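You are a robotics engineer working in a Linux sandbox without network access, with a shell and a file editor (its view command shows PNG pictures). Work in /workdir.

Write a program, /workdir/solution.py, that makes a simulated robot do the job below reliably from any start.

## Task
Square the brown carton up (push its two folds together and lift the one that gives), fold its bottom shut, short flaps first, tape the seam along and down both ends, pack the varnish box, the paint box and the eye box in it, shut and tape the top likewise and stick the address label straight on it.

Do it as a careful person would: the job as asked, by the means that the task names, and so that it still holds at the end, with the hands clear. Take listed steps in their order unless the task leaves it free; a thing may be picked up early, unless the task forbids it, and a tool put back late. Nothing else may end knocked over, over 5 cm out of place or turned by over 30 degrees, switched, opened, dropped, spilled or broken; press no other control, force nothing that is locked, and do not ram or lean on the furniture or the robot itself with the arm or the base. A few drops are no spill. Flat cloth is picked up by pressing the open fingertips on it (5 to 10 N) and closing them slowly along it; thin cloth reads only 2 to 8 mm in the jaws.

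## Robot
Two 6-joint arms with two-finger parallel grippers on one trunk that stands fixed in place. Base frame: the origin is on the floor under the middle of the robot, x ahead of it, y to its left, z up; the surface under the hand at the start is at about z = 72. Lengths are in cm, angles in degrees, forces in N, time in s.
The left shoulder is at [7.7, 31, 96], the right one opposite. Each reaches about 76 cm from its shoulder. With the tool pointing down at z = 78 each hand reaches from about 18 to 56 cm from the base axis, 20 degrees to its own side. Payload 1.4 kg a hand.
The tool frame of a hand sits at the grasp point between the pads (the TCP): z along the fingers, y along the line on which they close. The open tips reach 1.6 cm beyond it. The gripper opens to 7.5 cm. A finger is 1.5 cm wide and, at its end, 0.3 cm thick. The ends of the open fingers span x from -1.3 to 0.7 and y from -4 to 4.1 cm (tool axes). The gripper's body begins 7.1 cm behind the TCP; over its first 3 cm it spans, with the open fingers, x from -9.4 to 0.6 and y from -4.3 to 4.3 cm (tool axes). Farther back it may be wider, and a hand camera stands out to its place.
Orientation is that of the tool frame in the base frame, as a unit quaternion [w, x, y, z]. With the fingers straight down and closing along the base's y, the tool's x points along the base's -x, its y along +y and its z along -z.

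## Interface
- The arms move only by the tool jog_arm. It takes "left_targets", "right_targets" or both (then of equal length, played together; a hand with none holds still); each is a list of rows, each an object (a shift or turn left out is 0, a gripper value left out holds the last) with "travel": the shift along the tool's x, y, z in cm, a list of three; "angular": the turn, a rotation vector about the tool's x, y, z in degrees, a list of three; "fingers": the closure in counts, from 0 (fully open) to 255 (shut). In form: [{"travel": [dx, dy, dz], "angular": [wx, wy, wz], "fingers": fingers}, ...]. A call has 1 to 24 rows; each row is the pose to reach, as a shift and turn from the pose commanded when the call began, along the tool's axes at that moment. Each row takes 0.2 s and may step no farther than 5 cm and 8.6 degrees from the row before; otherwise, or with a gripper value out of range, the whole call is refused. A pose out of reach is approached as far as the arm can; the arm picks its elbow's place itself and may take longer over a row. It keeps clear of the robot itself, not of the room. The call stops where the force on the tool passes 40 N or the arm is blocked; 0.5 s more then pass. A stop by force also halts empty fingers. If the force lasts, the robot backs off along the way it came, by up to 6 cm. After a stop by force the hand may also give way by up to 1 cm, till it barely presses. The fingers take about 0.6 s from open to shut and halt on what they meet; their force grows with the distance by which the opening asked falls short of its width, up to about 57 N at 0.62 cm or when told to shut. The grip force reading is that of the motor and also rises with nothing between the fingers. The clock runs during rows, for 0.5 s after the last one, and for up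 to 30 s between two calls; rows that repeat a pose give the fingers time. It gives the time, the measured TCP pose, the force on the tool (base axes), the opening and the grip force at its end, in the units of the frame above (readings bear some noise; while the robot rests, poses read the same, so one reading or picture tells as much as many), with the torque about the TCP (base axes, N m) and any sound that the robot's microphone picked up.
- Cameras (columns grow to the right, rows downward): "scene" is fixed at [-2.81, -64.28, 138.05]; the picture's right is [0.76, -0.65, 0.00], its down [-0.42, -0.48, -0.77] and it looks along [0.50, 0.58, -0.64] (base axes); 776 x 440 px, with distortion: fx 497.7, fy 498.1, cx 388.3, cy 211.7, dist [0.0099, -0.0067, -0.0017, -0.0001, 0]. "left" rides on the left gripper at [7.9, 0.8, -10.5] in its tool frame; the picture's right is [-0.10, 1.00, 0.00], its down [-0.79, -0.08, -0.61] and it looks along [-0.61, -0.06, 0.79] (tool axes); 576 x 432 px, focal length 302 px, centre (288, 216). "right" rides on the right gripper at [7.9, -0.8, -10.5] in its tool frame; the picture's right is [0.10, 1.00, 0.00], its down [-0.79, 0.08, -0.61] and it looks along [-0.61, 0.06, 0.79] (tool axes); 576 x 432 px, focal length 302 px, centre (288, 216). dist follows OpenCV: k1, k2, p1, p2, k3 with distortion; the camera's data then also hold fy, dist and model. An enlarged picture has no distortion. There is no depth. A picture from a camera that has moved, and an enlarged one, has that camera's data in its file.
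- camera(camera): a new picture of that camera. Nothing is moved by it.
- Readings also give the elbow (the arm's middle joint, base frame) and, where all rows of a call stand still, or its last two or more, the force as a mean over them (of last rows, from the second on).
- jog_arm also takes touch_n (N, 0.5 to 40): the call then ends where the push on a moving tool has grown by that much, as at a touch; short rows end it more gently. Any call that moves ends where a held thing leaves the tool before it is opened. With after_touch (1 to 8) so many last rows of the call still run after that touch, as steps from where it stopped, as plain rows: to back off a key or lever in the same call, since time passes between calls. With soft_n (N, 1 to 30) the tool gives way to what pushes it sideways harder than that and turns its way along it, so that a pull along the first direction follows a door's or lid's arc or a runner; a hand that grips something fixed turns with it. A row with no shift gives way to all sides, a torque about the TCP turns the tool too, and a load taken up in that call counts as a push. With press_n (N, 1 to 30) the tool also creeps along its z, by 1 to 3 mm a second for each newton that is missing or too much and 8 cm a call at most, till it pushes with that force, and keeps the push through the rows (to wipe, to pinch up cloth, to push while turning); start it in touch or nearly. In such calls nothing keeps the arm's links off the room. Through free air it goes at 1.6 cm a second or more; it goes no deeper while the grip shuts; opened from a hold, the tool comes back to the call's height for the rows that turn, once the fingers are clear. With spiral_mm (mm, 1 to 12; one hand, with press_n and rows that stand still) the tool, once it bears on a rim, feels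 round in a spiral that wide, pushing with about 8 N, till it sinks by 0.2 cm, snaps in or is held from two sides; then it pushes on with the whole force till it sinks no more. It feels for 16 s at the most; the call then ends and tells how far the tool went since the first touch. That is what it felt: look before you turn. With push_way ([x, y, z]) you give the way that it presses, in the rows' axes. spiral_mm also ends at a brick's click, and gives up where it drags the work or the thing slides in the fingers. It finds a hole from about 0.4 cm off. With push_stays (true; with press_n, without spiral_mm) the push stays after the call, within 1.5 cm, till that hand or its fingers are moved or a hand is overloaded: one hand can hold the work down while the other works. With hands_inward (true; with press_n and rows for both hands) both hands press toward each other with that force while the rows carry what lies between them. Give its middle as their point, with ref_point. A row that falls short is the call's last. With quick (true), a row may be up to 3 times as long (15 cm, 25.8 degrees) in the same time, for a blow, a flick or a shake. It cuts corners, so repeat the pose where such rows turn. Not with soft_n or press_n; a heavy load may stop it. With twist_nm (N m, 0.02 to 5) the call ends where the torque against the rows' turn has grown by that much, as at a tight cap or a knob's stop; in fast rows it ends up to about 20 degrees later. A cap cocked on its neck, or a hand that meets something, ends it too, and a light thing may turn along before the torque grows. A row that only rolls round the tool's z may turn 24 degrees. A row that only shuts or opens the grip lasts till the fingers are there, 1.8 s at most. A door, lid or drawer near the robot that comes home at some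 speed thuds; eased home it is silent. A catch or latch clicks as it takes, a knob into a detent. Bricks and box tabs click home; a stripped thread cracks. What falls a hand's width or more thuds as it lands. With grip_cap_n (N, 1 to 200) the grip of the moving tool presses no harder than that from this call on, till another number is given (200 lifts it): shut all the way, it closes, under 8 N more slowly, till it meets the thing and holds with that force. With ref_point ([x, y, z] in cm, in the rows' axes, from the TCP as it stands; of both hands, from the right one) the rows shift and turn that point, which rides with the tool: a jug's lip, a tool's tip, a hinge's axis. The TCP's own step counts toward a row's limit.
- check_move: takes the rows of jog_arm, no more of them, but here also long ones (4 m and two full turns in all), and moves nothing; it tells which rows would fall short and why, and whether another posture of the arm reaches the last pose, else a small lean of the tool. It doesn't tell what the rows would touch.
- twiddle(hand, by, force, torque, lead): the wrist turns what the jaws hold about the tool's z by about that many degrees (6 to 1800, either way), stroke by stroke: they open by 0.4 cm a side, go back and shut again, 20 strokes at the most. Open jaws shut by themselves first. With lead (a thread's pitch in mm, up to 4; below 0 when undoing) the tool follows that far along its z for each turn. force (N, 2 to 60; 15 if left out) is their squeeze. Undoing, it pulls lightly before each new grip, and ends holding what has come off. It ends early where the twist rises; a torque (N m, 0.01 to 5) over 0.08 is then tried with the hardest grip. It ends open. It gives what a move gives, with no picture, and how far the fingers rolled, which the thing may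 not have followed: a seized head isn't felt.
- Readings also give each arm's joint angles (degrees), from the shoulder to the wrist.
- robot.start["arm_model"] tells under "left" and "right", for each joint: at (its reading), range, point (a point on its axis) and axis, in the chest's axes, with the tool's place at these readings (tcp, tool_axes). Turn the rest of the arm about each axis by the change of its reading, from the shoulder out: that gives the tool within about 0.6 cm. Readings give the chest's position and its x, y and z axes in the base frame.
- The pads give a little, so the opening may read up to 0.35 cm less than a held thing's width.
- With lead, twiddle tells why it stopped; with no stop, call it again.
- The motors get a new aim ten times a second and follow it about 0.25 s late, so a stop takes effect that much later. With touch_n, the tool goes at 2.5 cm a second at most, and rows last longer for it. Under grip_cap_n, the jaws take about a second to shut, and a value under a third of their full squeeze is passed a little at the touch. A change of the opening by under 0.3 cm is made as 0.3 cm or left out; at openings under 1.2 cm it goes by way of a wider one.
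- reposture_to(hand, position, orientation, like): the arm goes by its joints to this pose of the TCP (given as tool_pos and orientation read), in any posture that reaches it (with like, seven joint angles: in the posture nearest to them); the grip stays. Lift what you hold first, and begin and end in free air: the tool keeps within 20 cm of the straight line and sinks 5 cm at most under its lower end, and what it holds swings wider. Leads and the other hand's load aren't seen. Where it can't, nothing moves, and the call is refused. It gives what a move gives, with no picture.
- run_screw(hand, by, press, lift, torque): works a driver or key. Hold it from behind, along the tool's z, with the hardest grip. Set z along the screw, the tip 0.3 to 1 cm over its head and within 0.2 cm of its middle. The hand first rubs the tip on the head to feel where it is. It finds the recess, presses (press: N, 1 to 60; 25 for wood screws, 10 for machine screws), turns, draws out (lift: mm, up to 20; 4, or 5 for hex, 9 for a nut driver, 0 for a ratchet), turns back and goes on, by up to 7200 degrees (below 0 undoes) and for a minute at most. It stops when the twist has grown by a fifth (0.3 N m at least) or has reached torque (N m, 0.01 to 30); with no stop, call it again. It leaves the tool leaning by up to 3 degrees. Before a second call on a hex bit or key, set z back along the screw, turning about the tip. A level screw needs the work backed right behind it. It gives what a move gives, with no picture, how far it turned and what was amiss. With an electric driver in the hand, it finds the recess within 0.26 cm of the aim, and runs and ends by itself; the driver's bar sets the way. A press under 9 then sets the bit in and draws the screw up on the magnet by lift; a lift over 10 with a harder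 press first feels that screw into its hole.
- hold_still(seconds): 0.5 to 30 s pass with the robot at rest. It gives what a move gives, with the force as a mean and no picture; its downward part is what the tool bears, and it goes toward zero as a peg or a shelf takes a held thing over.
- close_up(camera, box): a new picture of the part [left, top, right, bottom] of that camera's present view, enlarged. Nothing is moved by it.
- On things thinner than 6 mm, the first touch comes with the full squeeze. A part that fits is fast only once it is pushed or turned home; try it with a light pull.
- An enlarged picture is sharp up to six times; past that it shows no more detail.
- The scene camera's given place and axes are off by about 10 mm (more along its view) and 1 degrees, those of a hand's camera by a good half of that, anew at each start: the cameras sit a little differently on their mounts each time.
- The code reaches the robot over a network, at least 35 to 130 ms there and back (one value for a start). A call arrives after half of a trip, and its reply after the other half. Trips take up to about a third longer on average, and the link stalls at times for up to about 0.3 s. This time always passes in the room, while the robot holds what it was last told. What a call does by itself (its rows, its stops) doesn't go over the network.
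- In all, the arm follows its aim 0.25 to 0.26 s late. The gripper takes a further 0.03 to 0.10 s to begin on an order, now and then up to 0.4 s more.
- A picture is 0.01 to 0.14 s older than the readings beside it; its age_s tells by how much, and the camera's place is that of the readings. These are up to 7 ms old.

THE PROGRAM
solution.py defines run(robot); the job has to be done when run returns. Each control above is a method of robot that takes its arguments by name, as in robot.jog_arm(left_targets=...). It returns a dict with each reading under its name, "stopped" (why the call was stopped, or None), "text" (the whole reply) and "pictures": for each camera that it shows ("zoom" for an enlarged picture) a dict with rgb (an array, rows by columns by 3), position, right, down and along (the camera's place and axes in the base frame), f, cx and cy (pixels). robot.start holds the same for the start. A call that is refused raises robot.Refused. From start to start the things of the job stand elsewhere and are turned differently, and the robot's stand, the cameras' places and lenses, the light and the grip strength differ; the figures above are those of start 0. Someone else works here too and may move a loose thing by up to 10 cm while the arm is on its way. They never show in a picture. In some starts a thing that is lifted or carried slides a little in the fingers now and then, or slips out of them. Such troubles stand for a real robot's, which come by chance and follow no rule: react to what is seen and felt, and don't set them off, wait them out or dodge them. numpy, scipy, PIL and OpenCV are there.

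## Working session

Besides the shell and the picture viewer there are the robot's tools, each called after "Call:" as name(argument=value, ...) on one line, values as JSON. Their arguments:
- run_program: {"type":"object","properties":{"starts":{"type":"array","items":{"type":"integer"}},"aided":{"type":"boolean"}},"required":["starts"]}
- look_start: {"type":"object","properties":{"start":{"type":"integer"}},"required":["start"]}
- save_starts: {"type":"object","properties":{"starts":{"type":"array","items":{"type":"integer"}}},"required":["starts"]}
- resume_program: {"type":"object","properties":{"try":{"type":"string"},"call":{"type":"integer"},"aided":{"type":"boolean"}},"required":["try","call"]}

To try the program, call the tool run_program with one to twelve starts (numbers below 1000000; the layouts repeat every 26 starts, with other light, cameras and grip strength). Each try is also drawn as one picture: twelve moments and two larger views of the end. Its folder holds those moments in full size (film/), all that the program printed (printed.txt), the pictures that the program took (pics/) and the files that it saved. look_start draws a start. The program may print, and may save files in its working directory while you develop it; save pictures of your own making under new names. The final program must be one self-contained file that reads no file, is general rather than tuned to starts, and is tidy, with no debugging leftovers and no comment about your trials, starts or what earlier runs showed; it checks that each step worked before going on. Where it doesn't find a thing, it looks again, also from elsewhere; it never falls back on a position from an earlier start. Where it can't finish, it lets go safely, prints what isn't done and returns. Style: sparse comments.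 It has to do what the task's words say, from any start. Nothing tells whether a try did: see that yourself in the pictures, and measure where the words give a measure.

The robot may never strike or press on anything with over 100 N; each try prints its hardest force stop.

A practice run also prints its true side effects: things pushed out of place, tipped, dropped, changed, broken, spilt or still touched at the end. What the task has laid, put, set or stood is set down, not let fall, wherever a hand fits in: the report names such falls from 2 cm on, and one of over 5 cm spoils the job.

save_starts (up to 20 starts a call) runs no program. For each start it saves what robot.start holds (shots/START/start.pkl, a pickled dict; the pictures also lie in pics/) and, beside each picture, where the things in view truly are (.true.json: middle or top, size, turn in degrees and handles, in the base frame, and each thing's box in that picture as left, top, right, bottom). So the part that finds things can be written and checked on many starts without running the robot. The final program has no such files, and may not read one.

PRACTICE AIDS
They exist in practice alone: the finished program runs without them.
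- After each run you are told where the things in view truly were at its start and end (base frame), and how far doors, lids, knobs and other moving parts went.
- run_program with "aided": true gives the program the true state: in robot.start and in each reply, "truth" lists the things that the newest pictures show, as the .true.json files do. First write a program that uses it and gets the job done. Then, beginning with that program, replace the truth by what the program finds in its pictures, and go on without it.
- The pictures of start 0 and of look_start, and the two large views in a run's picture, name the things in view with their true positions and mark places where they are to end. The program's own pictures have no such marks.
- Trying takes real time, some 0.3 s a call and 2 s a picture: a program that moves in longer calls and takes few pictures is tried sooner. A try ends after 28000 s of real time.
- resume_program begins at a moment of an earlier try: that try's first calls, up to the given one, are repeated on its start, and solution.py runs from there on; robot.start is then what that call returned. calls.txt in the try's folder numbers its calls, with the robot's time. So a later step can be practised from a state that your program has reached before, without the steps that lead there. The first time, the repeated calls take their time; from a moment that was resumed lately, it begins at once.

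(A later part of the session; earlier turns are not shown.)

```bash
cd /workdir; cat src/j_pack.py src/k_label.py src/l_job.py; sed -n '/== label/,$p' runs/089_start126/out.txt | cut -c1-250
```

```text
# ----------------------------------------------------------------- packing

# Where each box goes across the carton. The eye box lies on the paint box.
PLACES = {'varnish box': 3.6, 'paint box': -3.2}


class Packer(Taper):
    def turn_over(self):
        for _ in range(5):
            before = self.carton
            if before.lower and not before.lying:
                return
            self.carry(Carton(**self.fold_place, lower=90, lying=not before.lying))
            self.look(rivals=[before])
        raise Halt('the carton does not turn over')

    def hand_over(self, box, grips, grip_cost):
        """Lay a box where the right hand can take it, if it does not lie so."""
        goals, cost = self.box_places()
        strained = lambda frames, but=(): self.awkward('right', box, frames, grips, grip_cost - grip_cost.min(), but)
        rating = lambda *but: cost + 4 * strained(goals, but) + np.maximum(4.5 - box.gaps(goals, self.obstacles(box, *but)), 0) ** 2
        for _ in range(3):
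            if strained(box.at[None])[0] < 5:
                return
            alone = rating(*self.boxes) + apart(goals, box.at)[0] / 20
            if rating().min() > alone.min() + 8:
                self.clear([block(goals[alone.argmin()], (24, 18, 10))], box)
            self.shift_box(box, goals, cost + apart(goals, box.at)[0] / 20 + 4 * strained(goals))

    def pack_box(self, box):
        c, under = self.carton, self.boxes[1]
        x, near_y, z = (*np.clip(under.inside[:2], -3.2, 3.2), under.high[2] + 0.7) if box is self.boxes[2] else (PLACES[box.name], None, 0.7)
        tilt, way, y, lean = grid(np.arange(0, 21, 5), (-1, 1), np.arange(-3.5, 3.6, 0.5), np.arange(-12, 13, 4))
        grips = side_grips(tilt, way, vec(0, 0, box.grip_height))
        held = lambda x, z, lean: pose(vec(x, y, z), rot(Y, lean) @ rot(Z, -90 * way))
        goals = held(x, z + box.high[1] * np.abs(sin(lean)), lean)
        way_in = np.stack([held(0, 20, -22), held(x / 2, 13, -12), held(x, 9, lean), shifted(goals, 2.5 * Z), goals], 1) @ grips[:, None]
        q, cost = strain('right', c.at @ way_in)
        cost += 6 * np.maximum(2 - clearance('right', q, box.width + 1, [], c.blocks()).min(1), 0) ** 2 + (lean / 12) ** 2 + ((tilt - 12) / 10) ** 2
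        if near_y is not None:
            cost += 4 * np.maximum(np.abs(y - near_y) - 1.5, 0) ** 2
        self.hand_over(box, grips[::len(grips) // 10], cost.reshape(10, -1).min(1))
        i = self.pick('right', box, grips, cost, c.at @ way_in)
        self.go('right', c.at @ way_in[i, 0], pace=0.7)
        at = self.glance()
        for T in way_in[i, :4]:
            self.line({'right': at @ T}, step=1.2)
        self.release('right', at @ goals[i], 2.5)
        box.at = None
        for T in way_in[i, 2::-1]:
            self.line({'right': at @ T}, step=1.5)
        if not self.note_if_packed(box):
            self.seek(box)

    def note_if_packed(self, box):
        frames = lambda P: self.carton.at @ flat(*P.T)
        view = self.picture('right', False)
        view.grey = view.grey + LIGHT_INSIDE
        if box.match([view], frames, (0, 0, 90, 2), (2.5, 3.5, 30, 1), 0.2):
            box.inside = apply(inv(self.carton.at), box.at[:3, 3])
        box.at = None
        return box.inside is not None

    def seek(self, thing):
        """Find a thing that has got away. A box may have fallen into the carton."""
        if thing in self.boxes and self.carton and self.carton.lower:
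            self.go('right', self.gaze('right', self.carton.at[:3, 3], self.obstacles(), 90, 36), 7.5)
            if self.note_if_packed(thing):
                return
        self.search(thing)

    def pack(self):
        for box in self.boxes:
            for _ in range(3):
                if box.inside is None:
                    self.pack_box(box)
            if box.inside is None:
                raise Halt(f'the {box.name} does not get into the carton')


# --------------------------------------------------------------- labelling

LENGTH, WIDTH = 11.4, 7.6
LAYING_DIP = 25
LAYING = np.array([(0, 0, 10), (2.2, 0, 7), (2.2, 0, 5.8), (0.9, 0, 3.8), (0.2, 0, 2), (0, 0, 0.7)])  # lets the free end stay where it lands
LEAVING = np.array([(0, 0, 1.1), (-3.5, 0, 1.3), (-5, 0, 5)])


def pinch(dip, roll):
    """A grip on the label's end in the label's frame, with one finger above the other, dipping by an angle."""
    return tip_at(vec(1.9 - LENGTH / 2, 0, 0), rot(Y, dip - 90) @ DOWN @ rot(Z, roll))


def label_faces(frames, sag):
    """The label's thirds, the second and the last of which hang down more and more."""
    T, faces = frames @ pose(-LENGTH / 2 * X), []
    for bend in (1, 0.5, 0):
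        faces.append(apply(T[:, None], cuboid((0, -WIDTH / 2, 0), (LENGTH / 3, WIDTH / 2, 0))[5]))
        T = T @ pose(LENGTH / 3 * X, rot(Y, bend * sag))
    return [(np.stack(faces, 1), 1 + np.arange(3) / 99)]


def label_place(carton, roll):
    """The cost and the label's frame for the half of the top where it is laid more easily with this roll."""
    places = carton.rim @ flat(vec(-3, 3), 0, -90, 0.05)
    cost = strain('left', places[:, None] @ shifted(pinch(LAYING_DIP, roll), np.concatenate([LAYING, LEAVING])))[1] + (0, 0.5)
    return cost.min(), places[cost.argmin()]


class Labeller(Packer):
    pinched = None  # the roll of the left hand while it holds the label
    label_at = None

    def see_label(self, frame, sag, spread):
        """The label's frame near this one, or None, and the views from above that it is sought in."""
        self.travel('right', self.gaze('right', frame[:3, 3], self.obstacles() + self.other('right'), 65, 28, heading(frame[:3, 0])), self.obstacles(), 7.5)
        self.left.load = []
        frames, views = lambda P: frame @ flat(P[:, 0], P[:, 1], P[:, 2], 0), [self.picture(c) for c in ('right', 'scene')]
        P, area, like = fit(views, lambda P: label_faces(frames(P), P[:, 3]), [('white', 'grey dark')], (0, 0, 0, sag), spread)
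        print('  label', P, area, like)
        return frames(P[None])[0] if area > 40 and like > 0.3 else None, views

    def plan_peeling(self, carton):
        """With the carton standing so: a score, the left hand's poses in the feeder's frame, and its roll."""
        dip, roll = grid(np.arange(0, 46, 5), (90, 270))
        grips = pose(vec(-2.6, 0, 7.6)) @ pinch(dip, roll)
        paths = np.stack([grips @ pose(-5 * Z), grips, shifted(grips, vec(-2, 0, 2)), shifted(grips, vec(-4, 0, 9))], 1)
        cost = (dip / 12) ** 2 + [3 * label_place(carton, r)[0] for r in roll]
        i, score = best_path(dict(left=self.feeder.at @ paths), cost, 3, [], self.clutter() + carton.blocks(), margin=1.5)
        return score, paths[i], roll[i]

    def peel_label(self):
        """Pinch the label's free end and draw it off the feeder. The carton is set aside first where that helps."""
        out, y, yaw = grid(np.arange(5.0), np.arange(-24.0, -17), (10.0, 15, 20))
        aside = self.station(self.fold_place['x'] + out, y, yaw, (out / 2) ** 2 + ((y + 21) / 3) ** 2 + ((yaw - 15) / 5) ** 2, 16, {})
        for _ in range(4):
            if self.plan_peeling(replace(self.carton, **aside))[0] + 4 < self.plan_peeling(self.carton)[0]:
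                self.move_to(aside)
            _, path, roll = self.plan_peeling(self.carton)
            self.left.point = TIP
            self.go('left', self.feeder.at @ path[0], 3)
            if self.still_there('left', self.feeder):
                break
        before, on, pulled, lifted = self.feeder.at @ path
        self.line({'left': before})
        self.line({'left': on}, step=1, rest=1)
        self.grip('left', 0, 6, grip_cap_n=15)
        self.pinched = roll
        self.line({'left': pulled}, step=0.7)
        self.line({'left': lifted}, step=1)

    def wiper(self, goal, spots, avoid):
        """The right hand's pose as a function of its fingertips' place over the label."""
        Rs = leanings(np.arange(8, 41, 8), 20, 30)
        paths = np.stack([goal @ tip_at(vec(*p), Rs, END) for p in spots], 1)
        cost = (Rs[:, 0, 0] * 3) ** 2 + 4 * norm(Rs[:, :, 2] - unit(vec(-0.4, 0, -1)))
        R = Rs[self.choose('right', paths, cost, 0, self.clutter() + avoid, self.carton.blocks(), 1.5)]
        self.right.point = END
        return lambda *p: goal @ tip_at(vec(*p), R, END)

    def lay_label(self):
        """Lay the label on the carton from its free end on, and press that down before the left hand lets go. Gives its frame."""
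        arm, roll = self.left, self.pinched
        goal = label_place(self.carton, roll)[1]
        arm.load = carried([(vec(0, y, 0), vec(4, y, -3), 2) for y in (-2, 2)], pinch(0, roll))
        self.go('left', goal @ shifted(pinch(LAYING_DIP, roll), LAYING[0]), pace=0.6)
        seen, views = self.see_label(arm.at @ inv(pinch(0, roll)), 14, (0.6, 0.6, 4, 6))
        if seen is None:
            self.pinched = None
            raise Halt('the label is not in the fingers')
        self.glance(views)
        down = pinch(LAYING_DIP, roll) @ inv(pinch(0, roll)) @ inv(seen) @ arm.at
        over = lambda *d: {'left': goal @ shifted(down, vec(*d))}
        wiper = self.wiper(goal, ((4.5, 0, 5), (4.5, 0, 0), (0, 0, 0)), swept('left', [goal @ down], 1.5))
        for d in LAYING:
            self.line(over(*d), step=0.7)
        self.pinched = None
        self.travel('right', wiper(4.5, 0, 5), self.obstacles(), 0)
        for x in (4.5, 2.2, 0):
            self.line({'right': wiper(x, 0, 1.5)}, step=1)
            self.line({'right': wiper(x, 0, 0)}, {'right': -6 * Z}, step=1, rest=2)
        self.line(over(*LEAVING[0]), gaps={'left': 1.4}, rest=3)
        self.line(over(*LEAVING[1]), step=0.6)
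        self.line({**over(*LEAVING[2]), 'right': wiper(1, 0, 5)}, step=1)
        return goal

    def rub(self, label):
        """Rub the label down all over, while the left hand keeps the carton from sliding."""
        spot = self.carton.rim @ flat(-1.2 * apply(inv(self.carton.rim), label[:3, 3])[0], 8.5, -90, 0)
        Rs = rot(Y, np.repeat((30, 45), 2) - 90) @ DOWN @ rot(Z, (90, 270) * 2)
        paths = np.stack([spot @ tip_at(z * Z, Rs) for z in (5, 0.2)], 1)
        above, on = paths[self.choose('left', paths, joint_steps(self.left.q, inverse('left', paths[:, 0])[0]) / 9, 0, self.clutter())]
        path = vec((4.6, -4.6, -4.6, 4.6, 4.6, -4.6), np.repeat((2.4, 0, -2.4), 2), 0)
        wiper = self.wiper(label, [path[0] + 5 * Z, *path], swept('left', [on]))
        self.bring(dict(left=above, right=wiper(*path[0] + 5 * Z)), dict(left=0, right=0))
        self.line(dict(left=on, right=wiper(*path[0])), dict(left=-9 * Z, right=-6 * Z), step=1, rest=1)
        for a, b in zip(path, path[1:]):
            push = {'right': 2 * label[:3, :3] @ unit(b - a) - 6 * Z}
            self.line({'right': wiper(*a)}, push)
            self.line({'right': wiper(*b)}, push, step=1, rest=1)
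            print('   rub', b, apply(inv(label), self.right.tip))
        self.line(dict(left=on, right=wiper(*path[-1])))
        self.line(dict(left=above, right=wiper(*path[-1] + 5 * Z)), step=1.5)

    def label(self):
        if self.label_at is None:
            if self.pinched is None:
                self.peel_label()
            self.label_at = self.lay_label()
        seen = self.see_label(self.label_at, 0, (1, 1, 4, 0))[0]
        if seen is None:
            raise Halt('the label is not to be seen on the carton')
        self.rub(seen)
        if abs(wrap(heading(seen[:3, 0]) - self.carton.yaw - 90, 180)) > 6:
            print('The label is not quite straight.')


# ----------------------------------------------------------------- the job

class Job(Labeller):
    def withdraw(self, hand):
        """Take a hand a little way out of whatever it is doing, in the direction with the most room."""
        arm = self.arms[hand]
        ways = vec(*grid((-1, 0, 1), (-1, 0, 1), (0.3, 1, 2.5)))
        q, room = inverse(hand, shifted(arm.at, unit(ways)[:, None] * vec(1.5, 3.5, 6, 9)[:, None]))
        free = np.minimum(clearance(hand, q, arm.gap, self.obstacles() + self.other(hand), load=arm.load), 4).sum(1)
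        best = np.argmax(free + unit(ways)[:, 2] - 99 * (room.min(1) < 0))
        self.line({hand: arm.at})
        if room[best].min() >= 0:
            self.line({hand: forward(hand, q[best, -1])}, step=1.5)
        self.resync(hand)

    def let_go(self):
        """Put down what the hands hold, and take them clear."""
        for h in HANDS:
            self.withdraw(h)
        for h, arm in self.arms.items():
            if arm.held:
                self.put(h, arm.held.taken_from)
            self.park(h)

    def recover(self):
        self.let_go()
        if self.carton:
            self.look(*HINGES)
        for thing in (self.gun, *self.boxes):
            if thing.at is None and thing.taken_from is not None and thing.inside is None:
                self.seek(thing)

    def attempt(self, step):
        """Do a step, and after any trouble take stock and do the rest of it. Gives the trouble that stayed, if any."""
        trouble = None
        for _ in range(4):
            try:
                if trouble:
                    self.recover()
                step()
                return None
            except Halt as why:
                trouble = why
        return trouble

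    def steps(self):
        return [('find the things', self.survey), ('square the carton up', self.square_up), ('stand it bottom up', self.stand_square),
                ('shut and tape the bottom', self.seal), ('turn it over', self.turn_over), ('pack the boxes', self.pack),
                ('shut and tape the top', self.seal), ('stick the label on', self.label), ('put the tape gun back', self.return_gun)]


def run(robot):
    job = Job(robot)
    steps = job.steps()
    for k, (_, step) in enumerate(steps):
        trouble = job.attempt(step)
        if trouble:
            print(f'Not done, because {trouble}:', '; '.join(name for name, _ in steps[k:]))
            break
    trouble = job.attempt(job.let_go)
    if trouble:
        print(f'The hands are not clear, because {trouble}.')
== label call 715 t 1371.9
718 seen label feeder True [431.13   0.58] err -0.1 -0.1 yaw -1.7
  label [-0.19 -0.3   1.31 13.93] 78.47988605371927 0.79649613064585
727 SEEN (38.9 -12.7) yaw -1.7 skew 0.0 n90 f90 l90 r90 like 0.44/220 | TRUE (39.3 -12.7 z77.2) yaw -2.0 skew -0.4 up 1.00 Tb=90 Tf=90 Tl=90 Tr=90
TROUBLE 727 the carton has been moved ['_run_code', '<module>', 'label', 'lay_label', 'glance']
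739 SEEN (36.7 -12.6) yaw -1.0 skew 0.0 n90 f90 l90 r90 like 0.51/658 | TRUE (39.3 -12.7 z77.2) yaw -2.0 skew -0.4 up 1.00 Tb=90 Tf=90 Tl=90 Tr=90
739 SEEN (39.0 -12.6) yaw -1.6 skew 0.0 n25 f48 l96 r100 like 0.59/761 | TRUE (39.3 -12.7 z77.2) yaw -2.0 skew -0.4 up 1.00 Tb=90 Tf=90 Tl=90 Tr=90
  label [ 0.08 -0.27  1.12 13.13] 79.99236524716997 0.8108203576415638
744 SEEN (38.9 -12.8) yaw -2.0 skew 0.0 n25 f48 l96 r100 like 0.40/210 | TRUE (39.3 -12.7 z77.2) yaw -2.0 skew -0.4 up 1.00 Tb=90 Tf=90 Tl=90 Tr=90
TROUBLE 744 the carton has been moved ['_run_code', '<module>', 'label', 'lay_label', 'glance']
756 SEEN (39.1 -12.6) yaw -1.4 skew 0.0 n-14 f49 l86 r82 like 0.60/765 | TRUE (39.3 -12.7 z77.2) yaw -2.0 skew -0.4 up 1.00 Tb=90 Tf=90 Tl=90 Tr=90
  label [ 0.19 -0.19  1.29 13.  ] 80.88655357250998 0.828624592784749
761 SEEN (38.5 -12.6) yaw -0.6 skew 0.0 n-14 f49 l86 r82 like 0.37/210 | TRUE (39.3 -12.7 z77.2) yaw -2.0 skew -0.4 up 1.00 Tb=90 Tf=90 Tl=90 Tr=90
TROUBLE 761 the carton has been moved ['_run_code', '<module>', 'label', 'lay_label', 'glance']
773 SEEN (39.0 -12.6) yaw -1.2 skew 0.0 n-13 f48 l85 r92 like 0.60/764 | TRUE (39.3 -12.7 z77.2) yaw -2.0 skew -0.4 up 1.00 Tb=90 Tf=90 Tl=90 Tr=90
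  label [ 0.21 -0.05  1.19 12.35] 80.635880634848 0.6474625443101529
778 SEEN (38.3 -12.8) yaw -0.5 skew 0.0 n-13 f48 l85 r92 like 0.34/192 | TRUE (39.3 -12.7 z77.2) yaw -2.0 skew -0.4 up 1.00 Tb=90 Tf=90 Tl=90 Tr=90
TROUBLE 778 the carton has been moved ['_run_code', '<module>', 'label', 'lay_label', 'glance']
HALT Halt('the carton has been moved') [('attempt', 2069), ('label', 2021), ('lay_label', 1983), ('glance', 1155)]
```

```bash
cd /workdir; cat src/c_rig.py; cat tools/ns.py; cat tools/sim.py; cat tools/ed.py
```

```text
# ------------------------------------------------------------------ motion

STIFFNESS = np.radians(vec(80, 80, 80, 10, 10, 10))
NO_FORCE = np.zeros(3)


def carried(rods, grip):
    return [(*apply(inv(grip), [a, b]), r) for a, b, r in rods]


class Arm:
    """One arm. Its soft joints are commanded ahead by their friction and by the load they are to bear."""

    def __init__(self, hand, reading):
        self.hand = hand
        self.empty()
        self.read(reading)
        self.restart()

    def empty(self):
        self.held, self.load, self.weight = None, [], 0.0
        self.point = self.weight_at = TIP

    def take(self, thing, grip):
        """Note that the hand holds a thing, with this pose in the thing's frame."""
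        self.held, self.grip, self.weight = thing, grip, thing.weight
        self.load = carried(thing.rods, grip)
        self.weight_at = (self.load[0][0] + self.load[0][1]) / 2

    def check_hold(self):
        thing = self.held
        if thing and self.gap < thing.width - 0.9:
            self.empty()
            raise Halt(f'the {thing.name} has slipped out of the fingers')

    def read(self, reading):
        h = self.hand
        self.reported = pose(reading[h + '_tool_pos'], Rotation.from_quat(reading[h + '_orientation'], scalar_first=True).as_matrix())
        self.angles = ideal_inverse(h, self.reported)[0]
        self.gap = reading[h + '_finger_gap']

    def restart(self, trailing=False):
        """Go on from where the arm is. After a stop, its command lies there too; after falling short, a little ahead."""
        self.q, self.sent = self.angles, self.angles + (self.lead(self.angles) if trailing else 0)
        self.force, self.drag = NO_FORCE, np.zeros(6)

    @property
    def at(self):
        return forward(self.hand, self.angles)

    @property
    def aim(self):
        return forward(self.hand, self.q)

    @property
    def tip(self):
        return apply(self.at, self.point)

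    def lead(self, q):
        reach = norm((chain(self.hand, q)[1][4] - SHOULDER[self.hand])[:2])
        friction = vec(0.25, 0.02 * reach, 0.62, 0.5, 0.38, 0.36)
        return friction * self.drag + vec(0, 0.05, -0.2, 0, 0, 0) + leverage(self.hand, q, self.weight_at) @ Z * self.weight / STIFFNESS

    def command(self, T, force):
        q, room = inverse(self.hand, T)
        if room < -1.5:
            raise Halt(f'the {self.hand} hand cannot reach its work')
        self.drag = np.clip(self.drag + (q - self.q) / 0.12, -1, 1)
        self.q, self.force = q, force
        q = np.clip(q + self.lead(q) + leverage(self.hand, q, self.point) @ force / STIFFNESS, LOW + 0.3, HIGH - 0.3)
        q[2] = max(q[2], 26)
        return q

    def felt(self):
        """The force that the work point exerts, from how far the joints are held back."""
        lag = self.sent - self.angles - self.lead(self.angles)
        return np.linalg.lstsq(leverage(self.hand, self.angles, self.point) / STIFFNESS[:, None], lag, rcond=None)[0]


class Rig:
    def __init__(self, robot):
        self.robot = robot
        ERRORS.update({h: (pose(), np.zeros(6)) for h in HANDS})
        self.arms = {h: Arm(h, robot.start) for h in HANDS}
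        self.left, self.right = self.arms['left'], self.arms['right']
        self.edge, self.side = 20, 45

    def call(self, name, **args):
        try:
            reply = getattr(self.robot, name)(**args)
        except self.robot.Refused as why:
            raise Halt(f'the robot refused: {why}') from why
        if 'left_tool_pos' in reply:
            for arm in self.arms.values():
                arm.read(reply)
        return reply

    def follow(self, paths, gaps=None, **options):
        """Play equally long lists of (pose, force), a row each. True if nothing stopped them."""
        rows = {h: [self.arms[h].sent] for h in paths}
        for steps in zip(*paths.values()):
            goal = {h: self.arms[h].command(*step) for h, step in zip(paths, steps)}
            spans = [apart(forward(h, rows[h][-1]), forward(h, goal[h])) for h in paths]
            parts = max(1, *(math.ceil(max(d / 4.3, a / 7.6)) for d, a in spans))
            for h in paths:
                rows[h] += list(np.linspace(rows[h][-1], goal[h], parts + 1)[1:])
        for first in range(1, len(next(iter(rows.values()))), 24):
            args = dict(options)
            for h in paths:
                arm, poses = self.arms[h], ideal_chain(h, np.array(rows[h][first - 1:first + 24]))[0]
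                grip = {'fingers': int(round(255 * (1 - gaps[h] / 7.5)))} if gaps and h in gaps else {}
                args[h + '_targets'] = [dict(travel=D[:3, 3].tolist(), angular=turn_vector(D[:3, :3]).tolist(), **grip)
                                        for D in inv(poses[0]) @ poses[1:]]
                arm.sent = rows[h][:first + 24][-1]
            reply = self.call('jog_arm', **args)
            stopped = reply['stopped'] or 'out of reach' in reply['text']
            if stopped:
                for h in HANDS if reply['stopped'] else paths:
                    self.arms[h].restart(not reply['stopped'])
            for arm in self.arms.values():
                arm.check_hold()
            if stopped:
                return False
        return True

    def line(self, goals, forces=None, step=2.5, turn=6.0, rest=0, **options):
        """Straight moves, with the forces ramped along them."""
        forces = forces or {}
        count = 1
        for h, T in goals.items():
            d, a = apart(self.arms[h].aim, T)
            count = max(count, math.ceil(max(d / step, a / turn, np.linalg.norm(forces.get(h, NO_FORCE) - self.arms[h].force) / 4)))
        ts = [(i + 1) / count for i in range(count)] + [1] * rest
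        return self.follow({h: [(blend(self.arms[h].aim, T, t), self.arms[h].force * (1 - t) + forces.get(h, NO_FORCE) * t) for t in ts]
                            for h, T in goals.items()}, **options)

    def other(self, hand):
        arm = self.arms[OTHER[hand]]
        return arm_blocks(arm.hand, arm.q, arm.gap, arm.load)

    def choose(self, hand, paths, cost, gap, avoid, work=(), margin=2.5):
        best, score = best_path({hand: paths}, cost, gap, avoid, work, self.arms[hand].load, margin)
        if score >= OUT_OF_REACH:
            raise Halt(f'the {hand} hand cannot reach its work')
        return best

    def travel(self, hand, T, avoid, gap=None, pace=1.0):
        """A move through free air. What the hand holds stays over the table."""
        arm = self.arms[hand]
        way, self.lack = route(hand, arm.q, inverse(hand, T)[0], max(arm.gap, gap or 0), [*avoid, *self.other(hand)], arm.load, self.edge + 5 if arm.held else -99)
        qs = np.concatenate([np.linspace(a, b, math.ceil(joint_steps(a, b) / pace) + 2)[1:] for a, b in zip(way, way[1:])])
        if not self.follow({hand: [(P, NO_FORCE) for P in [*forward(hand, qs[:-1]), T]]}, None if gap is None else {hand: gap}):
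            raise Halt(f'the {hand} hand was stopped on its way')
        if self.resync(hand):
            self.line({hand: T})

    def resync(self, hand):
        """In free air an arm rests near its aim. If it does not, its command is taken anew from where it is."""
        arm = self.arms[hand]
        astray = lambda: norm(vec(*apart(arm.aim, arm.at)) / (1.5, 3)) > 1
        if astray():
            self.call('hold_still', seconds=0.5)
        if not astray():
            return False
        arm.restart(True)
        return True

    def grip(self, hand, gap, rows=4, **options):
        arm = self.arms[hand]
        return self.follow({hand: [(arm.aim, arm.force)] * rows}, {hand: gap}, **options)
"""from ns import *: the final code's names, for offline use."""
import glob,json,pickle,sys,os,time,types
exec(compile(''.join(open(f).read() for f in sorted(glob.glob('/workdir/src/*.py'))),'/tmp/all.py','exec'))
open('/tmp/all.py','w').write(''.join(open(f).read() for f in sorted(glob.glob('/workdir/src/*.py'))))
np.set_printoptions(precision=2,suppress=True,linewidth=170)
ERRORS.update({h:(pose(),np.zeros(6)) for h in HANDS})
def log(t):
    f=open(glob.glob(f'/workdir/runs/{t}*')[0]+'/log.pkl','rb');L=[]
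    while True:
        try: L.append(pickle.load(f))
        except EOFError: return L
def views_of(run, ns=None):
    """Pictures of a try as placed Views, with .truth, .n, .entry"""
    d=glob.glob(f'/workdir/runs/{run}*')[0];V=[]
    fs=sorted((f for f in glob.glob(d+'/pics/*.png') if '/000_' not in f),key=lambda f:int(f.split('/')[-1].split('_')[0]))
    L=[e for e in log(run) if e['pics']]
    for f,e in zip(fs[len(fs)-len(L):],L):
        if ns and e['n'] not in ns: continue
        cam,p=next(iter(e['pics'].items()))
        v=View(e['cam'],{**p,'rgb':cv2.imread(f)[:,:,::-1]},{h:types.SimpleNamespace(**e['arms'][h]) for h in HANDS})
        v.truth,v.n,v.entry,v.file=e['r'].get('truth'),e['n'],e,f
        if 'greys' in e['plain']:
            ERRORS.update(e['errors']);v.place(e['plain']['mounts']);v.grey=e['plain']['greys'][v.camera]
        V.append(v)
    return V
def save(f,im): cv2.imwrite(f,np.ascontiguousarray(im[:,:,::-1]))
def sheet(ims,cols,w=384,f='/tmp/m.png'):
    ims=[cv2.resize(i,(w,w*i.shape[0]//i.shape[1]),interpolation=cv2.INTER_AREA) for i in ims];H=max(i.shape[0] for i in ims)
    ims=[np.pad(i,((0,H-i.shape[0]),(0,0),(0,0))) for i in ims];ims+=[ims[0]*0]*(-len(ims)%cols)
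    save(f,np.concatenate([np.concatenate(ims[i:i+cols],1) for i in range(0,len(ims),cols)]))
def cal(s):
    V,mounts,E,P=pickle.load(open(f'/workdir/cache/cal{s}.pkl','rb'));ERRORS.update(E)
    return V,mounts,P,{t['name']:t for v in V for t in v.truth or []}
def outline(v,parts,im=None,col=(0,255,0),k=1):
    im=cv2.resize(v.rgb,None,fx=k,fy=k,interpolation=cv2.INTER_CUBIC) if im is None else im
    for faces,_ in parts:
        px,d=v.project(faces[0])
        if (d>1).all(): cv2.polylines(im,list((((px+.5)*k-.5)*16).round().astype(np.int32)),True,col,1,cv2.LINE_AA,4)
    return im
def crop(v,im,P,k=1,m=15):
    px=v.project(P.reshape(-1,3))[0];c=(px.min(0)+px.max(0))/2;r=max(np.ptp(px,axis=0))/2+m
    return cv2.warpAffine(im,np.array([[1,0,-(c[0]-r)*k],[0,1,-(c[1]-r)*k]]).round(),(int(2*r*k),)*2)
def truth_frames(T):
    o={}
    c=T['brown carton inside'];o['flat carton']=flat(*c['top'][:2],c['yaw']+90)@pose(vec(4.5,0,0))
    for n,k,d in(('leaflet','leaflet',90),('label feeder','address label',90),('tape gun','red tape gun',0),*[(b,b,0) for b in('varnish box','paint box','eye box')]):
        if k in T: o[n]=flat(*T[k]['centre'][:2],T[k]['yaw']+d)@pose(vec(2.6*(n=='label feeder'),0,0))
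    return o
def survey_views(run):
    """The survey's views, placed with the try's final calibration, and the first logged state after it."""
    e=next(e for e in log(run) if 'edge' in e['plain'] and e['stage']);ERRORS.update(e['errors'])
    V=[v for v in views_of(run,range(e['n']+1))][:23];ERRORS.update(e['errors'])
    for v in V: v.place(e['plain']['mounts']);v.grey=e['plain']['greys'][v.camera]
    return V,e
def true_gun(v,G0):
    from scipy.optimize import least_squares
    t=next((t for t in v.truth if t['name']=='red tape gun'),None);gauge=v.entry['G']['gauge']
    if t is None: return None
    G0=inv(gauge)@G0;d=np.array(t['handles'][0])-t['centre']
    def miss(w):
        R=Rotation.from_rotvec(w,degrees=True).as_matrix()@G0[:3,:3]
        return [*(R@vec(-9.33,-1.72,0)-d)/0.08,(np.degrees(np.arccos(R[2,2]))-t['tilt'])/0.5,sin(heading(R[:,0])-t['yaw'])*norm(R[:2,0])*100,*(w/4)]
    return gauge@pose(t['centre'],Rotation.from_rotvec(least_squares(miss,np.zeros(3)).x,degrees=True).as_matrix()@G0[:3,:3])@pose(-2.9*Z)
"""from sim import *: g = state(RUN, n) gives a Job restored at a logged call, whose hands go exactly to their aims. g.trace lists (call, rows by hand)."""
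import os;os.environ['OMP_NUM_THREADS']=os.environ['OPENBLAS_NUM_THREADS']='1'
import sys;sys.path.insert(0,'/workdir/tools')
from ns import *
class Sim(Job):
    def call(self,name,**a):
        for arm in self.arms.values(): arm.angles=arm.q
        return dict(stopped=None,text='')
    def follow(self,paths,gaps=None,**k):
        import traceback
        qs={h:np.array([self.arms[h].q]+[inverse(h,T)[0] for T,_ in p]) for h,p in paths.items()}
        self.trace.append(([f.name for f in traceback.extract_stack()][1:-1],qs,self.carton,{h:(a.q,a.gap,a.load) for h,a in self.arms.items()}))
        for h,x in (gaps or {}).items(): self.arms[h].gap=max(x,self.arms[h].held.width if self.arms[h].held else 0)
        return super().follow(paths,gaps,**k)
def state(run,n):
    st=[e for e in log(run) if e['n']<=n][-1]
    g=Sim(types.SimpleNamespace(start=pickle.load(open('/workdir/shots/0/start.pkl','rb')),Refused=Exception));g.trace=[]
    ERRORS.update(st['errors']);vars(g).update(st['plain'])
    for h,a in st['arms'].items(): vars(g.arms[h]).update(a,held=g.things.get(a['held']))
    for k,at in st['things'].items(): g.things[k].at=at;vars(g.things[k]).update(st['extra'][k])
    g.carton=st['carton'] and Carton(**st['carton']);g.overhead=vec(*json.load(open(glob.glob(glob.glob(f'/workdir/runs/{run}*')[0]+'/pics/000_scene.json')[0]))['position'])
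    return g
G=dict(mem={});sys.modules['ns'].G=G
def sub(f,a,b,n=1):
    f=f if '/' in f or f=='dev.py' else __import__('glob').glob('/workdir/src/'+f[0]+'_*')[0]
    s=open(f).read(); assert s.count(a)==n,(f,a[:80],s.count(a)); open(f,'w').write(s.replace(a,b))
def cut(f,a,b,new):
    """replace from the start of a up to (not including) b; b=None: to the end"""
    f=f if '/' in f or f=='dev.py' else __import__('glob').glob('/workdir/src/'+f[0]+'_*')[0]
    s=open(f).read(); assert s.count(a)==1,(f,a,s.count(a)); i=s.index(a); j=len(s) if b is None else s.index(b,i+1)
    open(f,'w').write(s[:i]+new+s[j:])
```

```bash
cd /workdir; cat src/e_fit.py
```

```text
# ----------------------------------------------------------- model fitting

# Log red over green, log blue over green and log brightness, against the table's grey; then their spreads.
COLOURS = dict(card=(0.21, -0.33, -0.2, 0.06, 0.09, 0.5), purple=(0.22, 0.45, -0.1, 0.12, 0.2, 0.5), salmon=(0.38, -0.17, 0.05, 0.1, 0.07, 0.4),
               teal=(-0.55, 0.03, -0.1, 0.22, 0.05, 0.5), red=(0.95, -0.15, -0.6, 0.2, 0.15, 0.5), orange=(0.45, -0.75, -0.4, 0.12, 0.2, 0.5),
               white=(0.02, -0.06, 0.5, 0.06, 0.08, 0.14), dark=(-0.04, 0.03, -1.1, 0.12, 0.12, 0.35), grey=(0, 0, -0.1, 0.06, 0.08, 0.25),
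               wall=(0.07, -0.24, 0.35, 0.04, 0.08, 0.3), floor=(0.08, -0.38, -0.4, 0.04, 0.1, 0.4), green=(-0.19, -0.18, -0.1, 0.06, 0.07, 0.4),
               blue=(-0.28, 0.17, -0.1, 0.08, 0.06, 0.4), shade=(0.3, -0.55, -1.5, 0.06, 0.1, 0.45), rust=(0.45, -0.27, -0.55, 0.07, 0.07, 0.4))
LIGHT_INSIDE = np.float32((0.07, -0.2, -1))


def tones(rgb):
    L = np.log(rgb.astype(np.float32) + 6)
    return np.stack([L[..., 0] - L[..., 1], L[..., 2] - L[..., 1], L.mean(-1)], -1)


def table_grey(views):
    points = vec(*grid(np.arange(30, 64, 1.5), np.arange(-66, 36, 1.5), [TABLE]))
    seen = np.concatenate([values[ok] for values, ok in (v.sample(tones(v.rgb), points) for v in views)])
    grey = np.median(seen, 0) * Z
    for reach in (0.2, 0.12, 0.08):
        near = seen[norm((seen - grey) * (1, 1, 0.2)) < reach]
        grey = np.median(near, 0) if len(near) > 20 else grey
    return grey.astype(np.float32)


def likeness(tone, colours, unsure=''):
    """From 1 where a pixel has one of the colours to -1 where it has another, but 0 for the unsure ones."""
    cost = {n: (((tone - np.float32(c[:3])) / np.float32(c[3:])) ** 2).sum(-1) for n, c in COLOURS.items()}
    own = np.min([cost.pop(n) for n in colours.split()], 0)
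    rival = np.minimum(np.min(list(cost.values()), 0), 14)
    odds = np.clip((rival - own) / 4, -1, 1)
    for n in unsure.split():
        odds = np.where(cost[n] <= rival, np.maximum(odds, 0), odds)
    return odds


class Patch:
    """The part of a view round some points, at about `grain` cm a pixel, ready to score outlines against."""

    def __init__(self, view, points, colours, grain):
        px, depth = view.project(points)
        self.view, self.zoom = view, max(1, round(grain * view.f / max(np.median(depth), 10)))
        size = np.array(view.free.shape[::-1])
        self.low = np.clip(px.min(0) - 6, 0, size - 4 * self.zoom).astype(int)
        self.size = np.maximum((np.minimum(px.max(0) + 6, size) - self.low) // self.zoom, 4).astype(int)
        (u0, v0), (u1, v1) = self.low, self.low + self.size * self.zoom
        shrink = lambda image: cv2.resize(image[v0:v1, u0:u1].astype(np.float32), self.size, interpolation=cv2.INTER_AREA)
        tone, free = tones(cv2.GaussianBlur(shrink(view.rgb), (0, 0), 0.6)), shrink(view.free & (view.screen > np.median(depth))) > 0.99
        self.cm = self.zoom * np.median(depth) / view.f
        self.odds = [(likeness(tone - view.grey, *c) * free).astype(np.float32) for c in colours]
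        self.free, self.edges = free.astype(np.float32), []
        for axis in (0, 1):
            step = norm(np.diff(tone, axis=axis))
            step = step / (0.02 + cv2.GaussianBlur(step, (0, 0), 2.5))
            self.edges.append((step - cv2.GaussianBlur(step, (0, 0), 5) - 0.1) * (free[1:] & free[:-1] if axis == 0 else free[:, 1:] & free[:, :-1]))

    def drawn(self, faces, ranks):
        """Maps of face numbers for N sets of faces. Faces seen from behind come first, then those seen from outside."""
        px = ((self.view.project(faces)[0] - self.low + 0.5) / self.zoom - 0.5) * 16
        facing = np.sign((np.cross(faces[:, :, 1] - faces[:, :, 0], faces[:, :, 2] - faces[:, :, 1]) * (self.view.pose[:3, 3] - faces[:, :, 0])).sum(-1))
        for polygons, order in zip(np.clip(px, -1e6, 1e6).round().astype(np.int32), np.argsort(facing * ranks, 1).tolist()):
            ids = np.zeros(self.size[::-1], np.uint8)
            for k in order:
                cv2.fillConvexPoly(ids, cv2.convexHull(polygons[k]), k + 1, cv2.LINE_8, 4)
            yield ids

    def score(self, parts):
        total = lambda image, mask: cv2.sumElems(cv2.copyTo(image, mask))[0]
        return sum(np.array([total(odds, ids) * self.cm ** 2 + 0.5 * self.cm * (total(self.edges[0], ids[1:] ^ ids[:-1]) + total(self.edges[1], ids[:, 1:] ^ ids[:, :-1]))
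                             for ids in self.drawn(*part)]) for odds, part in zip(self.odds, parts))

    def areas(self, parts):
        """How many square cm of a model are in view, and the sum of their likeness."""
        masks = [next(self.drawn(*part)) > 0 for part in parts]
        return sum(vec(self.free[m].sum(), odds[m].sum()) for m, odds in zip(masks, self.odds)) * self.cm ** 2


def fit(views, model, colours, guess, spread, grains=(0.6, 0.15), tries=300, scan=()):
    """The parameters with which a model best matches the views, the area of it in view and its mean likeness there."""
    rng = np.random.default_rng(0)
    guess, spread = np.array(guess, float), np.array(spread, float)
    best, cloud = guess, guess + spread * rng.uniform(-2, 2, (tries, len(guess)))
    for grain in grains:
        points = np.concatenate([faces.reshape(-1, 3) for faces, _ in model(cloud[:100])])
        points = np.concatenate([points + d for d in corners((-1, -1, -1), (1, 1, 1))])
        patches = [Patch(v, points, colours, grain) for v in views]

        def scores(P):
            parts = model(P)
            return sum(p.score(parts) for p in patches) - 0.5 * (((P - guess) / np.maximum(spread, 1e-9)) ** 2).sum(1)

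        for turn in range(8):
            cloud = np.concatenate([cloud, [best]])
            elite = cloud[np.argsort(-scores(cloud))[:14]]
            best = elite[0]
            if turn == 3:
                for k in scan:
                    row = np.tile(best, (41, 1))
                    row[1:, k] = guess[k] + spread[k] * np.linspace(-2, 2, 40)
                    moved = row[scores(row).argmax()] - best
                    best, elite = best + moved, elite + moved
            a, b = elite[rng.integers(0, 14, (2, 70))]
            cloud = elite[rng.integers(0, 3 + 4 * (turn < 2), 70)] + rng.uniform(0.2, 0.9, (70, 1)) * (a - b)
            cloud += rng.normal(size=cloud.shape) * np.minimum(spread, 6 * grain * 0.7 ** turn * steps(model, best)) * rng.uniform(0, 0.5, (70, 1))
        cloud = best + rng.normal(size=cloud.shape) * np.minimum(spread, 0.7 * grain * steps(model, best))
    area, like = sum(p.areas(model(best[None])) for p in patches)
    return best, area, like / max(area, 1)


def steps(model, x):
    """For each parameter, the change that moves the model's outline by 1 cm."""
    moves = [norm(faces[:-1] - faces[-1]).max((1, 2)) for faces, _ in model(x + np.eye(len(x) + 1, len(x)) * 0.01)]
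    return 0.01 / np.maximum(np.max(moves, 0), 1e-6)


def showing(views, point, count):
    """The views that show the surroundings of a point best."""
    around = point + corners((-3, -3, 0), (3, 3, 2))
    worth = [v.sample(v.free, around)[1].mean() ** 2 * v.f * (v.pose[2, 3] - point[2]) / norm(v.pose[:3, 3] - point) ** 2 for v in views]
    return [views[i] for i in np.argsort(worth)[::-1][:count] if worth[i] > 0]


def locate(views, colour, height, radius, ruled_out=()):
    """The places on the table where the views agree most on a colour, the likeliest first."""
    points = vec(*np.meshgrid(np.arange(10.0, 82), np.arange(-80.0, 55), indexing='ij'), TABLE + height)
    votes, seen = np.zeros((2,) + points.shape[:2])
    for v in views:
        tone, ok = v.sample(tones(v.rgb) - v.grey, points)
        votes, seen = votes + ok * (likeness(tone, *colour) + 0.5), seen + ok
    votes = cv2.GaussianBlur(votes / (seen + 0.5) * (distance(points[:, :, None], 0, ruled_out) > 0), (0, 0), radius)
    peaks = (votes == cv2.dilate(votes, np.ones((4 * radius + 1,) * 2, np.uint8))) & (votes >= votes.max() - 0.6 * abs(votes.max()))
    return points[peaks][np.argsort(-votes[peaks])[:3]]


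# ------------------------------------------------------------------ shapes

def placed(T, faces):
    return faces @ np.swapaxes(T[:, None, :3, :3], -1, -2) + T[:, None, None, :3, 3]


def cuboid(low, high):
    return corners(low, high)[np.array([(0, 1, 3, 2), (4, 6, 7, 5), (0, 4, 5, 1), (2, 3, 7, 6), (0, 2, 6, 4), (1, 5, 7, 3)])]


def tape_roll():
    """The tape on its way to the roller, the roll, and the roll's face."""
    around, across = np.arange(0, 360, 7.5), np.tile((0.6, 5.3), 24)
    ring = 3.4 + 5.45 * cos(around), 0.8 + 5.45 * sin(around)
    return np.array([vec(np.repeat((2.6, 14.1), 24), np.repeat((-4.6, -6.25), 24), across), vec(*ring, across), vec(*ring, 5.3)])


def bound(low, high):
    return pose((vec(*low) + high) / 2), vec(*high) - low


class Thing:
    """A rigid thing, in a frame on the table under it: coloured parts to know it by, and bounds to keep off."""

    def __init__(self, name, low, high, parts=(), sign=None, yaws=None, bounds=None, **handling):
        self.name, self.low, self.high, self.sign, self.yaws = name, vec(*low), vec(*high), sign, yaws
        vars(self).update(handling)
        self.bounds = bounds or [bound(low, high)]
        self.faces, self.colours = [p[0] for p in parts], [p[1:] for p in parts]
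        self.area = sum(max(cv2.contourArea(cv2.convexHull(face[:, :2].astype(np.float32))) for face in faces) for faces in self.faces)
        self.at = self.taken_from = self.home = self.inside = None

    def model(self, frames):
        return lambda P: [(placed(frames(P), faces), 1 + np.arange(len(faces)) / 99) for faces in self.faces]

    def blocks(self):
        return [block(self.at @ T, size) for T, size in self.bounds]

    @property
    def outline(self):
        return apply(self.at, corners(self.low, self.high))

    def gaps(self, frames, blocks):
        """How far it would stand from the blocks in each of these frames."""
        outline = vec(*grid(*(np.linspace(a, b, math.ceil((b - a) / 2.5) + 1) for a, b in zip(self.low[:2], self.high[:2])), [self.high[2] / 2]))
        return distance(apply(frames[:, None], outline), 0, blocks)

    def match(self, views, frames, guess, spread, least, share=0.4):
        P, area, like = fit(views, self.model(frames), self.colours, guess, spread)
        self.quality = area, like
        found = area > share * self.area and like > least
        if found:
            self.at = frames(P[None])[0]
        return found

    def find(self, views, others=(), lift=0.0, spot=None):
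        """Look for it all over the table. True if it was found."""
        part, (x, y, height), radius = self.sign
        frames = lambda P: flat(P[:, 0], P[:, 1], P[:, 2], TABLE + P[:, 3]) @ pose(vec(-x, -y, 0))
        least = 0.2
        for spot in locate(views, self.colours[part], height, radius, others) if spot is None else [spot]:
            shown = showing(views, spot, 7)
            if shown and self.match(shown, frames, (*spot[:2], self.yaws[0], 0), (radius / 2, radius / 2, self.yaws[1] / 2, lift), least):
                least = self.quality[1]
        return least > 0.2

    def find_any_way_up(self, views, others, lift):
        """Like find, but a box that has fallen may also lie on its edge."""
        if self.name not in BOXES or self.taken_from is None:
            return self.find(views, others, lift)
        found = [b for b in (make_box(self.name), make_box(self.name, True)) if b.find(views, others)]
        if found:
            vars(self).update(vars(max(found, key=lambda b: np.prod(b.quality))), taken_from=self.taken_from)
        return bool(found)

    def track(self, views):
        """Look for it near where it was."""
        last = self.at
        return self.match(views, lambda P: last @ flat(*P.T, 0), (0, 0, 0), (1.5, 1.5, 8), 0.25, 0.2)


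BOXES = {'varnish box': ('purple', 10.5, 4.3, 4.3), 'paint box': ('salmon rust', 9, 5, 3.2), 'eye box': ('teal', 6.2, 4, 2.8)}


def make_box(name, on_edge=False):
    colour, length, width, height = BOXES[name]
    if on_edge:
        width, height = height, width
    low, high = vec(-length / 2, -width / 2, 0), vec(length / 2, width / 2, height)
    rods = [(vec(1.5 - length / 2, 0, height / 2), vec(length / 2 - 1.5, 0, height / 2), width / 2 + 0.3)]
    return Thing(name, low, high, [(cuboid(low, high), colour, 'white wall grey floor')], (0, (0, 0, height * 0.7), 2), (0, 90),
                 width=width, opening=width + 2.4, grip_height=max(2.6, height - 1.1), squeeze=10, weight=0.5, rods=rods, top=vec(0, (0, -1, 1), height))


GUN_RODS = [(vec(3.4, 0.8, 2.9), vec(1.6, 0.4, 2.9), 2.9), (vec(-14.5, -1.7, 2.9), vec(-2.5, -1.7, 2.9), 1.9), (vec(8, -2.5, 2.9), vec(13, -4.5, 2.9), 2.6),
            *((vec(3.4 + 3 * cos(a), 0.8 + 3 * sin(a), 2.9), vec(3.4 + 3 * cos(a + 120), 0.8 + 3 * sin(a + 120), 2.9), 2.9) for a in (0, 120, 240))]


def things():
    slope = pose(vec(-9.65, 0, 0), rot(Y, 26.8))
    found = [Thing('flat carton', (-12.55, -18.1, 0), (12.55, 18.1, 1.2), [(cuboid((-12.55, -18.1, 0), (12.55, 18.1, 1.05)), 'card')], (0, (0, 0, 1), 8), (0, 50)),
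             Thing('leaflet', (-9.65, -21, 0), (9.65, 21, 26.5), [(apply(slope, cuboid((0, -21, 0), (0, 21, 29.7))[:1]), 'white', 'card wall orange shade')],
                   (0, (-3, 0, 13), 8), (0, 30), [(slope @ pose(vec(3, 0, 13)), (9, 43, 34))]),
             Thing('label feeder', (-8.3, -6, 0), (5.9, 6, 7.5), [(cuboid((-8.3, -3.8, 7.5), (3.1, 3.8, 7.5))[5:], 'white', 'grey dark'),
                                                                 (cuboid((-5, -6, 0), (5.9, 6, 7.3)), 'dark', 'white')], (1, (0, 0, 3), 4), (0, 50)),
             Thing('tape gun', (-15.35, -6.25, 0), (15.35, 6.25, 5.8), [(cuboid((-15.35, -2.8, 1), (-2.5, -0.65, 4.7)), 'red'), (tape_roll(), 'orange', 'red shade')],
                   (1, (3.4, 0.8, 3), 4), (0, 180), [bound((-15.35, -3, 0), (-2, -0.5, 4.8)), bound((-2, -4.7, 0), (8.9, 6.25, 5.8)), bound((8, -6.25, 0), (15.35, -1, 5.8))],
                   width=2.16, opening=5.5, squeeze=200, weight=5.4, rods=GUN_RODS, top=vec([3.4, 1], 0.8, 5.3)),
             *map(make_box, BOXES)]
    return {t.name: t for t in found}


def table_edges(views):
    """The x of the table's front edge and the y of its left one, by their wooden trim."""
    xs, ys = np.arange(10, 62, 0.5), np.arange(-60, 56, 0.5)
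    points = vec(*np.meshgrid(xs, ys, indexing='ij'), TABLE)
    wood, seen = np.zeros((2, len(xs), len(ys)))
    for v in views:
        tone, ok = v.sample(tones(v.rgb) - v.grey, points)
        wood, seen = wood + ok * np.clip((tone[..., 0] - tone[..., 1]) / 0.6, 0, 1), seen + ok
    wood = wood / np.maximum(seen, 1)
    front = (wood[:-3] - wood[3:])[:66, ys < 25].mean(1).argmax()
    left = (wood[:, 3:] - wood[:, :-3])[front + 6:front + 40, ys[3:] > 20].mean(0).argmax()
    return xs[front] - 0.5, 21 + left / 2


def levelling(places):
    """The motion that brings the plane through the things' feet to the table's height."""
    middle = places.mean(0)
    A = np.concatenate([vec(1, *(places - middle)[:, :2].T), np.diag([0, 12, 12])])
    rise, by_x, by_y = np.linalg.lstsq(A, np.r_[places[:, 2] - TABLE, 0, 0, 0], rcond=None)[0]
    return pose(middle) @ motion(vec(0, 0, -rise, *np.degrees([-by_y, by_x, 0]))) @ pose(-middle)


# Each wall's upper crease: its place from the middle of the tube, the way inward, and half its length.
HINGES = dict(near=(-7.7, 0, 5.1, 0, 10.5), far=(7.7, 0, 5.1, 180, 10.5), left=(0, 10.7, 4.7, -90, 7.5), right=(0, -10.7, 4.7, 90, 7.5))
FLAP = 7.5
MOST_FOLDED = dict(near=60, far=60, left=100, right=100)  # as they rest without tape
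LANE = np.concatenate([vec(0, -10.9, np.arange(-4, -0.9)), vec(0, np.arange(-9.5, 10), 0.2), vec(0, 10.9, np.arange(-1, -4.1, -1))])
TAPED = 0.2


@dataclass(frozen=True)
class Carton:
    """The opened carton. It stands on its lower flaps, or lies with its upper flaps toward the robot. Flap angles count from open."""
    x: float
    y: float
    yaw: float
    skew: float = 0.0
    near: float = 0.0
    far: float = 0.0
    left: float = 0.0
    right: float = 0.0
    lower: float = 0.0
    lying: bool = False

    @property
    def at(self):
        return flat(self.x, self.y, self.yaw)

    @property
    def middle(self):
        if self.lying:
            return self.at @ pose(vec(0, 0, 0.35 + 7.5 * cos(self.skew)), rot(Y, -90))
        return self.at @ pose(vec(0, 0, 5.3 if self.lower else 12.6))

    @property
    def closed(self):
        return replace(self, **dict.fromkeys(HINGES, 90))

    @property
    def rim(self):
        return self.middle @ pose(5.1 * Z)

    @property
    def outline(self):
        return np.concatenate([apply(T, corners(-half, half)) for name in HINGES for T, half, _ in self.panels(name)])

    def hinge(self, name):
        """A frame on a flap's crease, with x inward and z along the open flap."""
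        x, y, z, inward, _ = HINGES[name]
        return self.middle @ flat(x * cos(self.skew), y + x * sin(self.skew), inward + self.skew * (x == 0), z)

    def panels(self, name):
        """A wall and its two flaps, each as the frame of its middle, its half sizes and its rank in the drawing order."""
        H, (_, _, z, _, half) = self.hinge(name), HINGES[name]
        rank = 1 + (name not in HANDS)
        return [(H @ pose(-z * Z), vec(0, half + 0.3, z), 3),
                (H @ spin(Y, getattr(self, name)) @ pose(FLAP / 2 * Z), vec(0, half - 0.4, FLAP / 2), rank),
                (H @ pose(-2 * z * Z) @ spin(Y, -self.lower) @ pose(-FLAP / 2 * Z), vec(0, half - 0.4, FLAP / 2), rank)]

    def blocks(self, flaps=HINGES):
        return [block(T, 2 * half + 0.4 * X) for name in HINGES for k, (T, half, _) in enumerate(self.panels(name)) if k != 1 or name in flaps]

    def flap_blocks(self, but):
        return [block(T, 2 * half + 0.4 * X) for T, half, _ in (self.panels(name)[1] for name in HINGES if name != but)]

    def fitted(self, views, spreads):
        """The carton with these of its numbers fitted to the views, its mean likeness there and its area in view."""
        quad = np.array([(0, -1, -1), (0, -1, 1), (0, 1, 1), (0, 1, -1)])
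        varied = lambda values: replace(self, **{n: np.minimum(v, MOST_FOLDED.get(n, np.inf)) for n, v in zip(spreads, values)})

        def model(P):
            panels = [p for name in HINGES for p in varied(P.T).panels(name)]
            return [(np.stack([apply(T[:, None], quad * half - 0.15 * X) for T, half, _ in panels], 1), np.array([rank + k / 99 for k, (_, _, rank) in enumerate(panels)]))]

        P, area, like = fit(views, model, [('card shade', 'orange white purple teal')], [getattr(self, n) for n in spreads], list(spreads.values()), (0.7, 0.35, 0.18),
                            scan=[k for k, n in enumerate(spreads) if n in HINGES])
        return varied(P), like, area

    def tape_shown(self, views):
        """For each spot of the tape's lane, by how much it is more orange than the card beside it; zero if unseen."""
        normals = np.where(LANE[:, 2:] > 0, Z, np.sign(LANE) * Y) @ self.rim[:3, :3].T
        points = apply(self.rim, LANE[:, None, None] + vec(np.array([(-1.6, -1, 1, 1.6), (-4.2, -3.4, 3.4, 4.2)]), 0, 0))
        contrast, seen = np.zeros((2, len(LANE)))
        for view in views:
            tone, ok = view.sample(cv2.GaussianBlur(tones(view.rgb) - view.grey, (0, 0), 1), points)
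            worth = ok.all((1, 2)) * np.maximum((unit(view.pose[:3, 3] - points[:, 0, 0]) * normals).sum(1) - 0.15, 0) ** 2
            warmth = tone[..., 0] - tone[..., 1]
            on, beside = np.median(warmth, 2).T
            contrast, seen = contrast + worth * (on - beside) * (likeness(tone[:, 0], 'orange', 'card shade').mean(1) > 0), seen + worth
        return contrast / np.maximum(seen, 1e-6)
```

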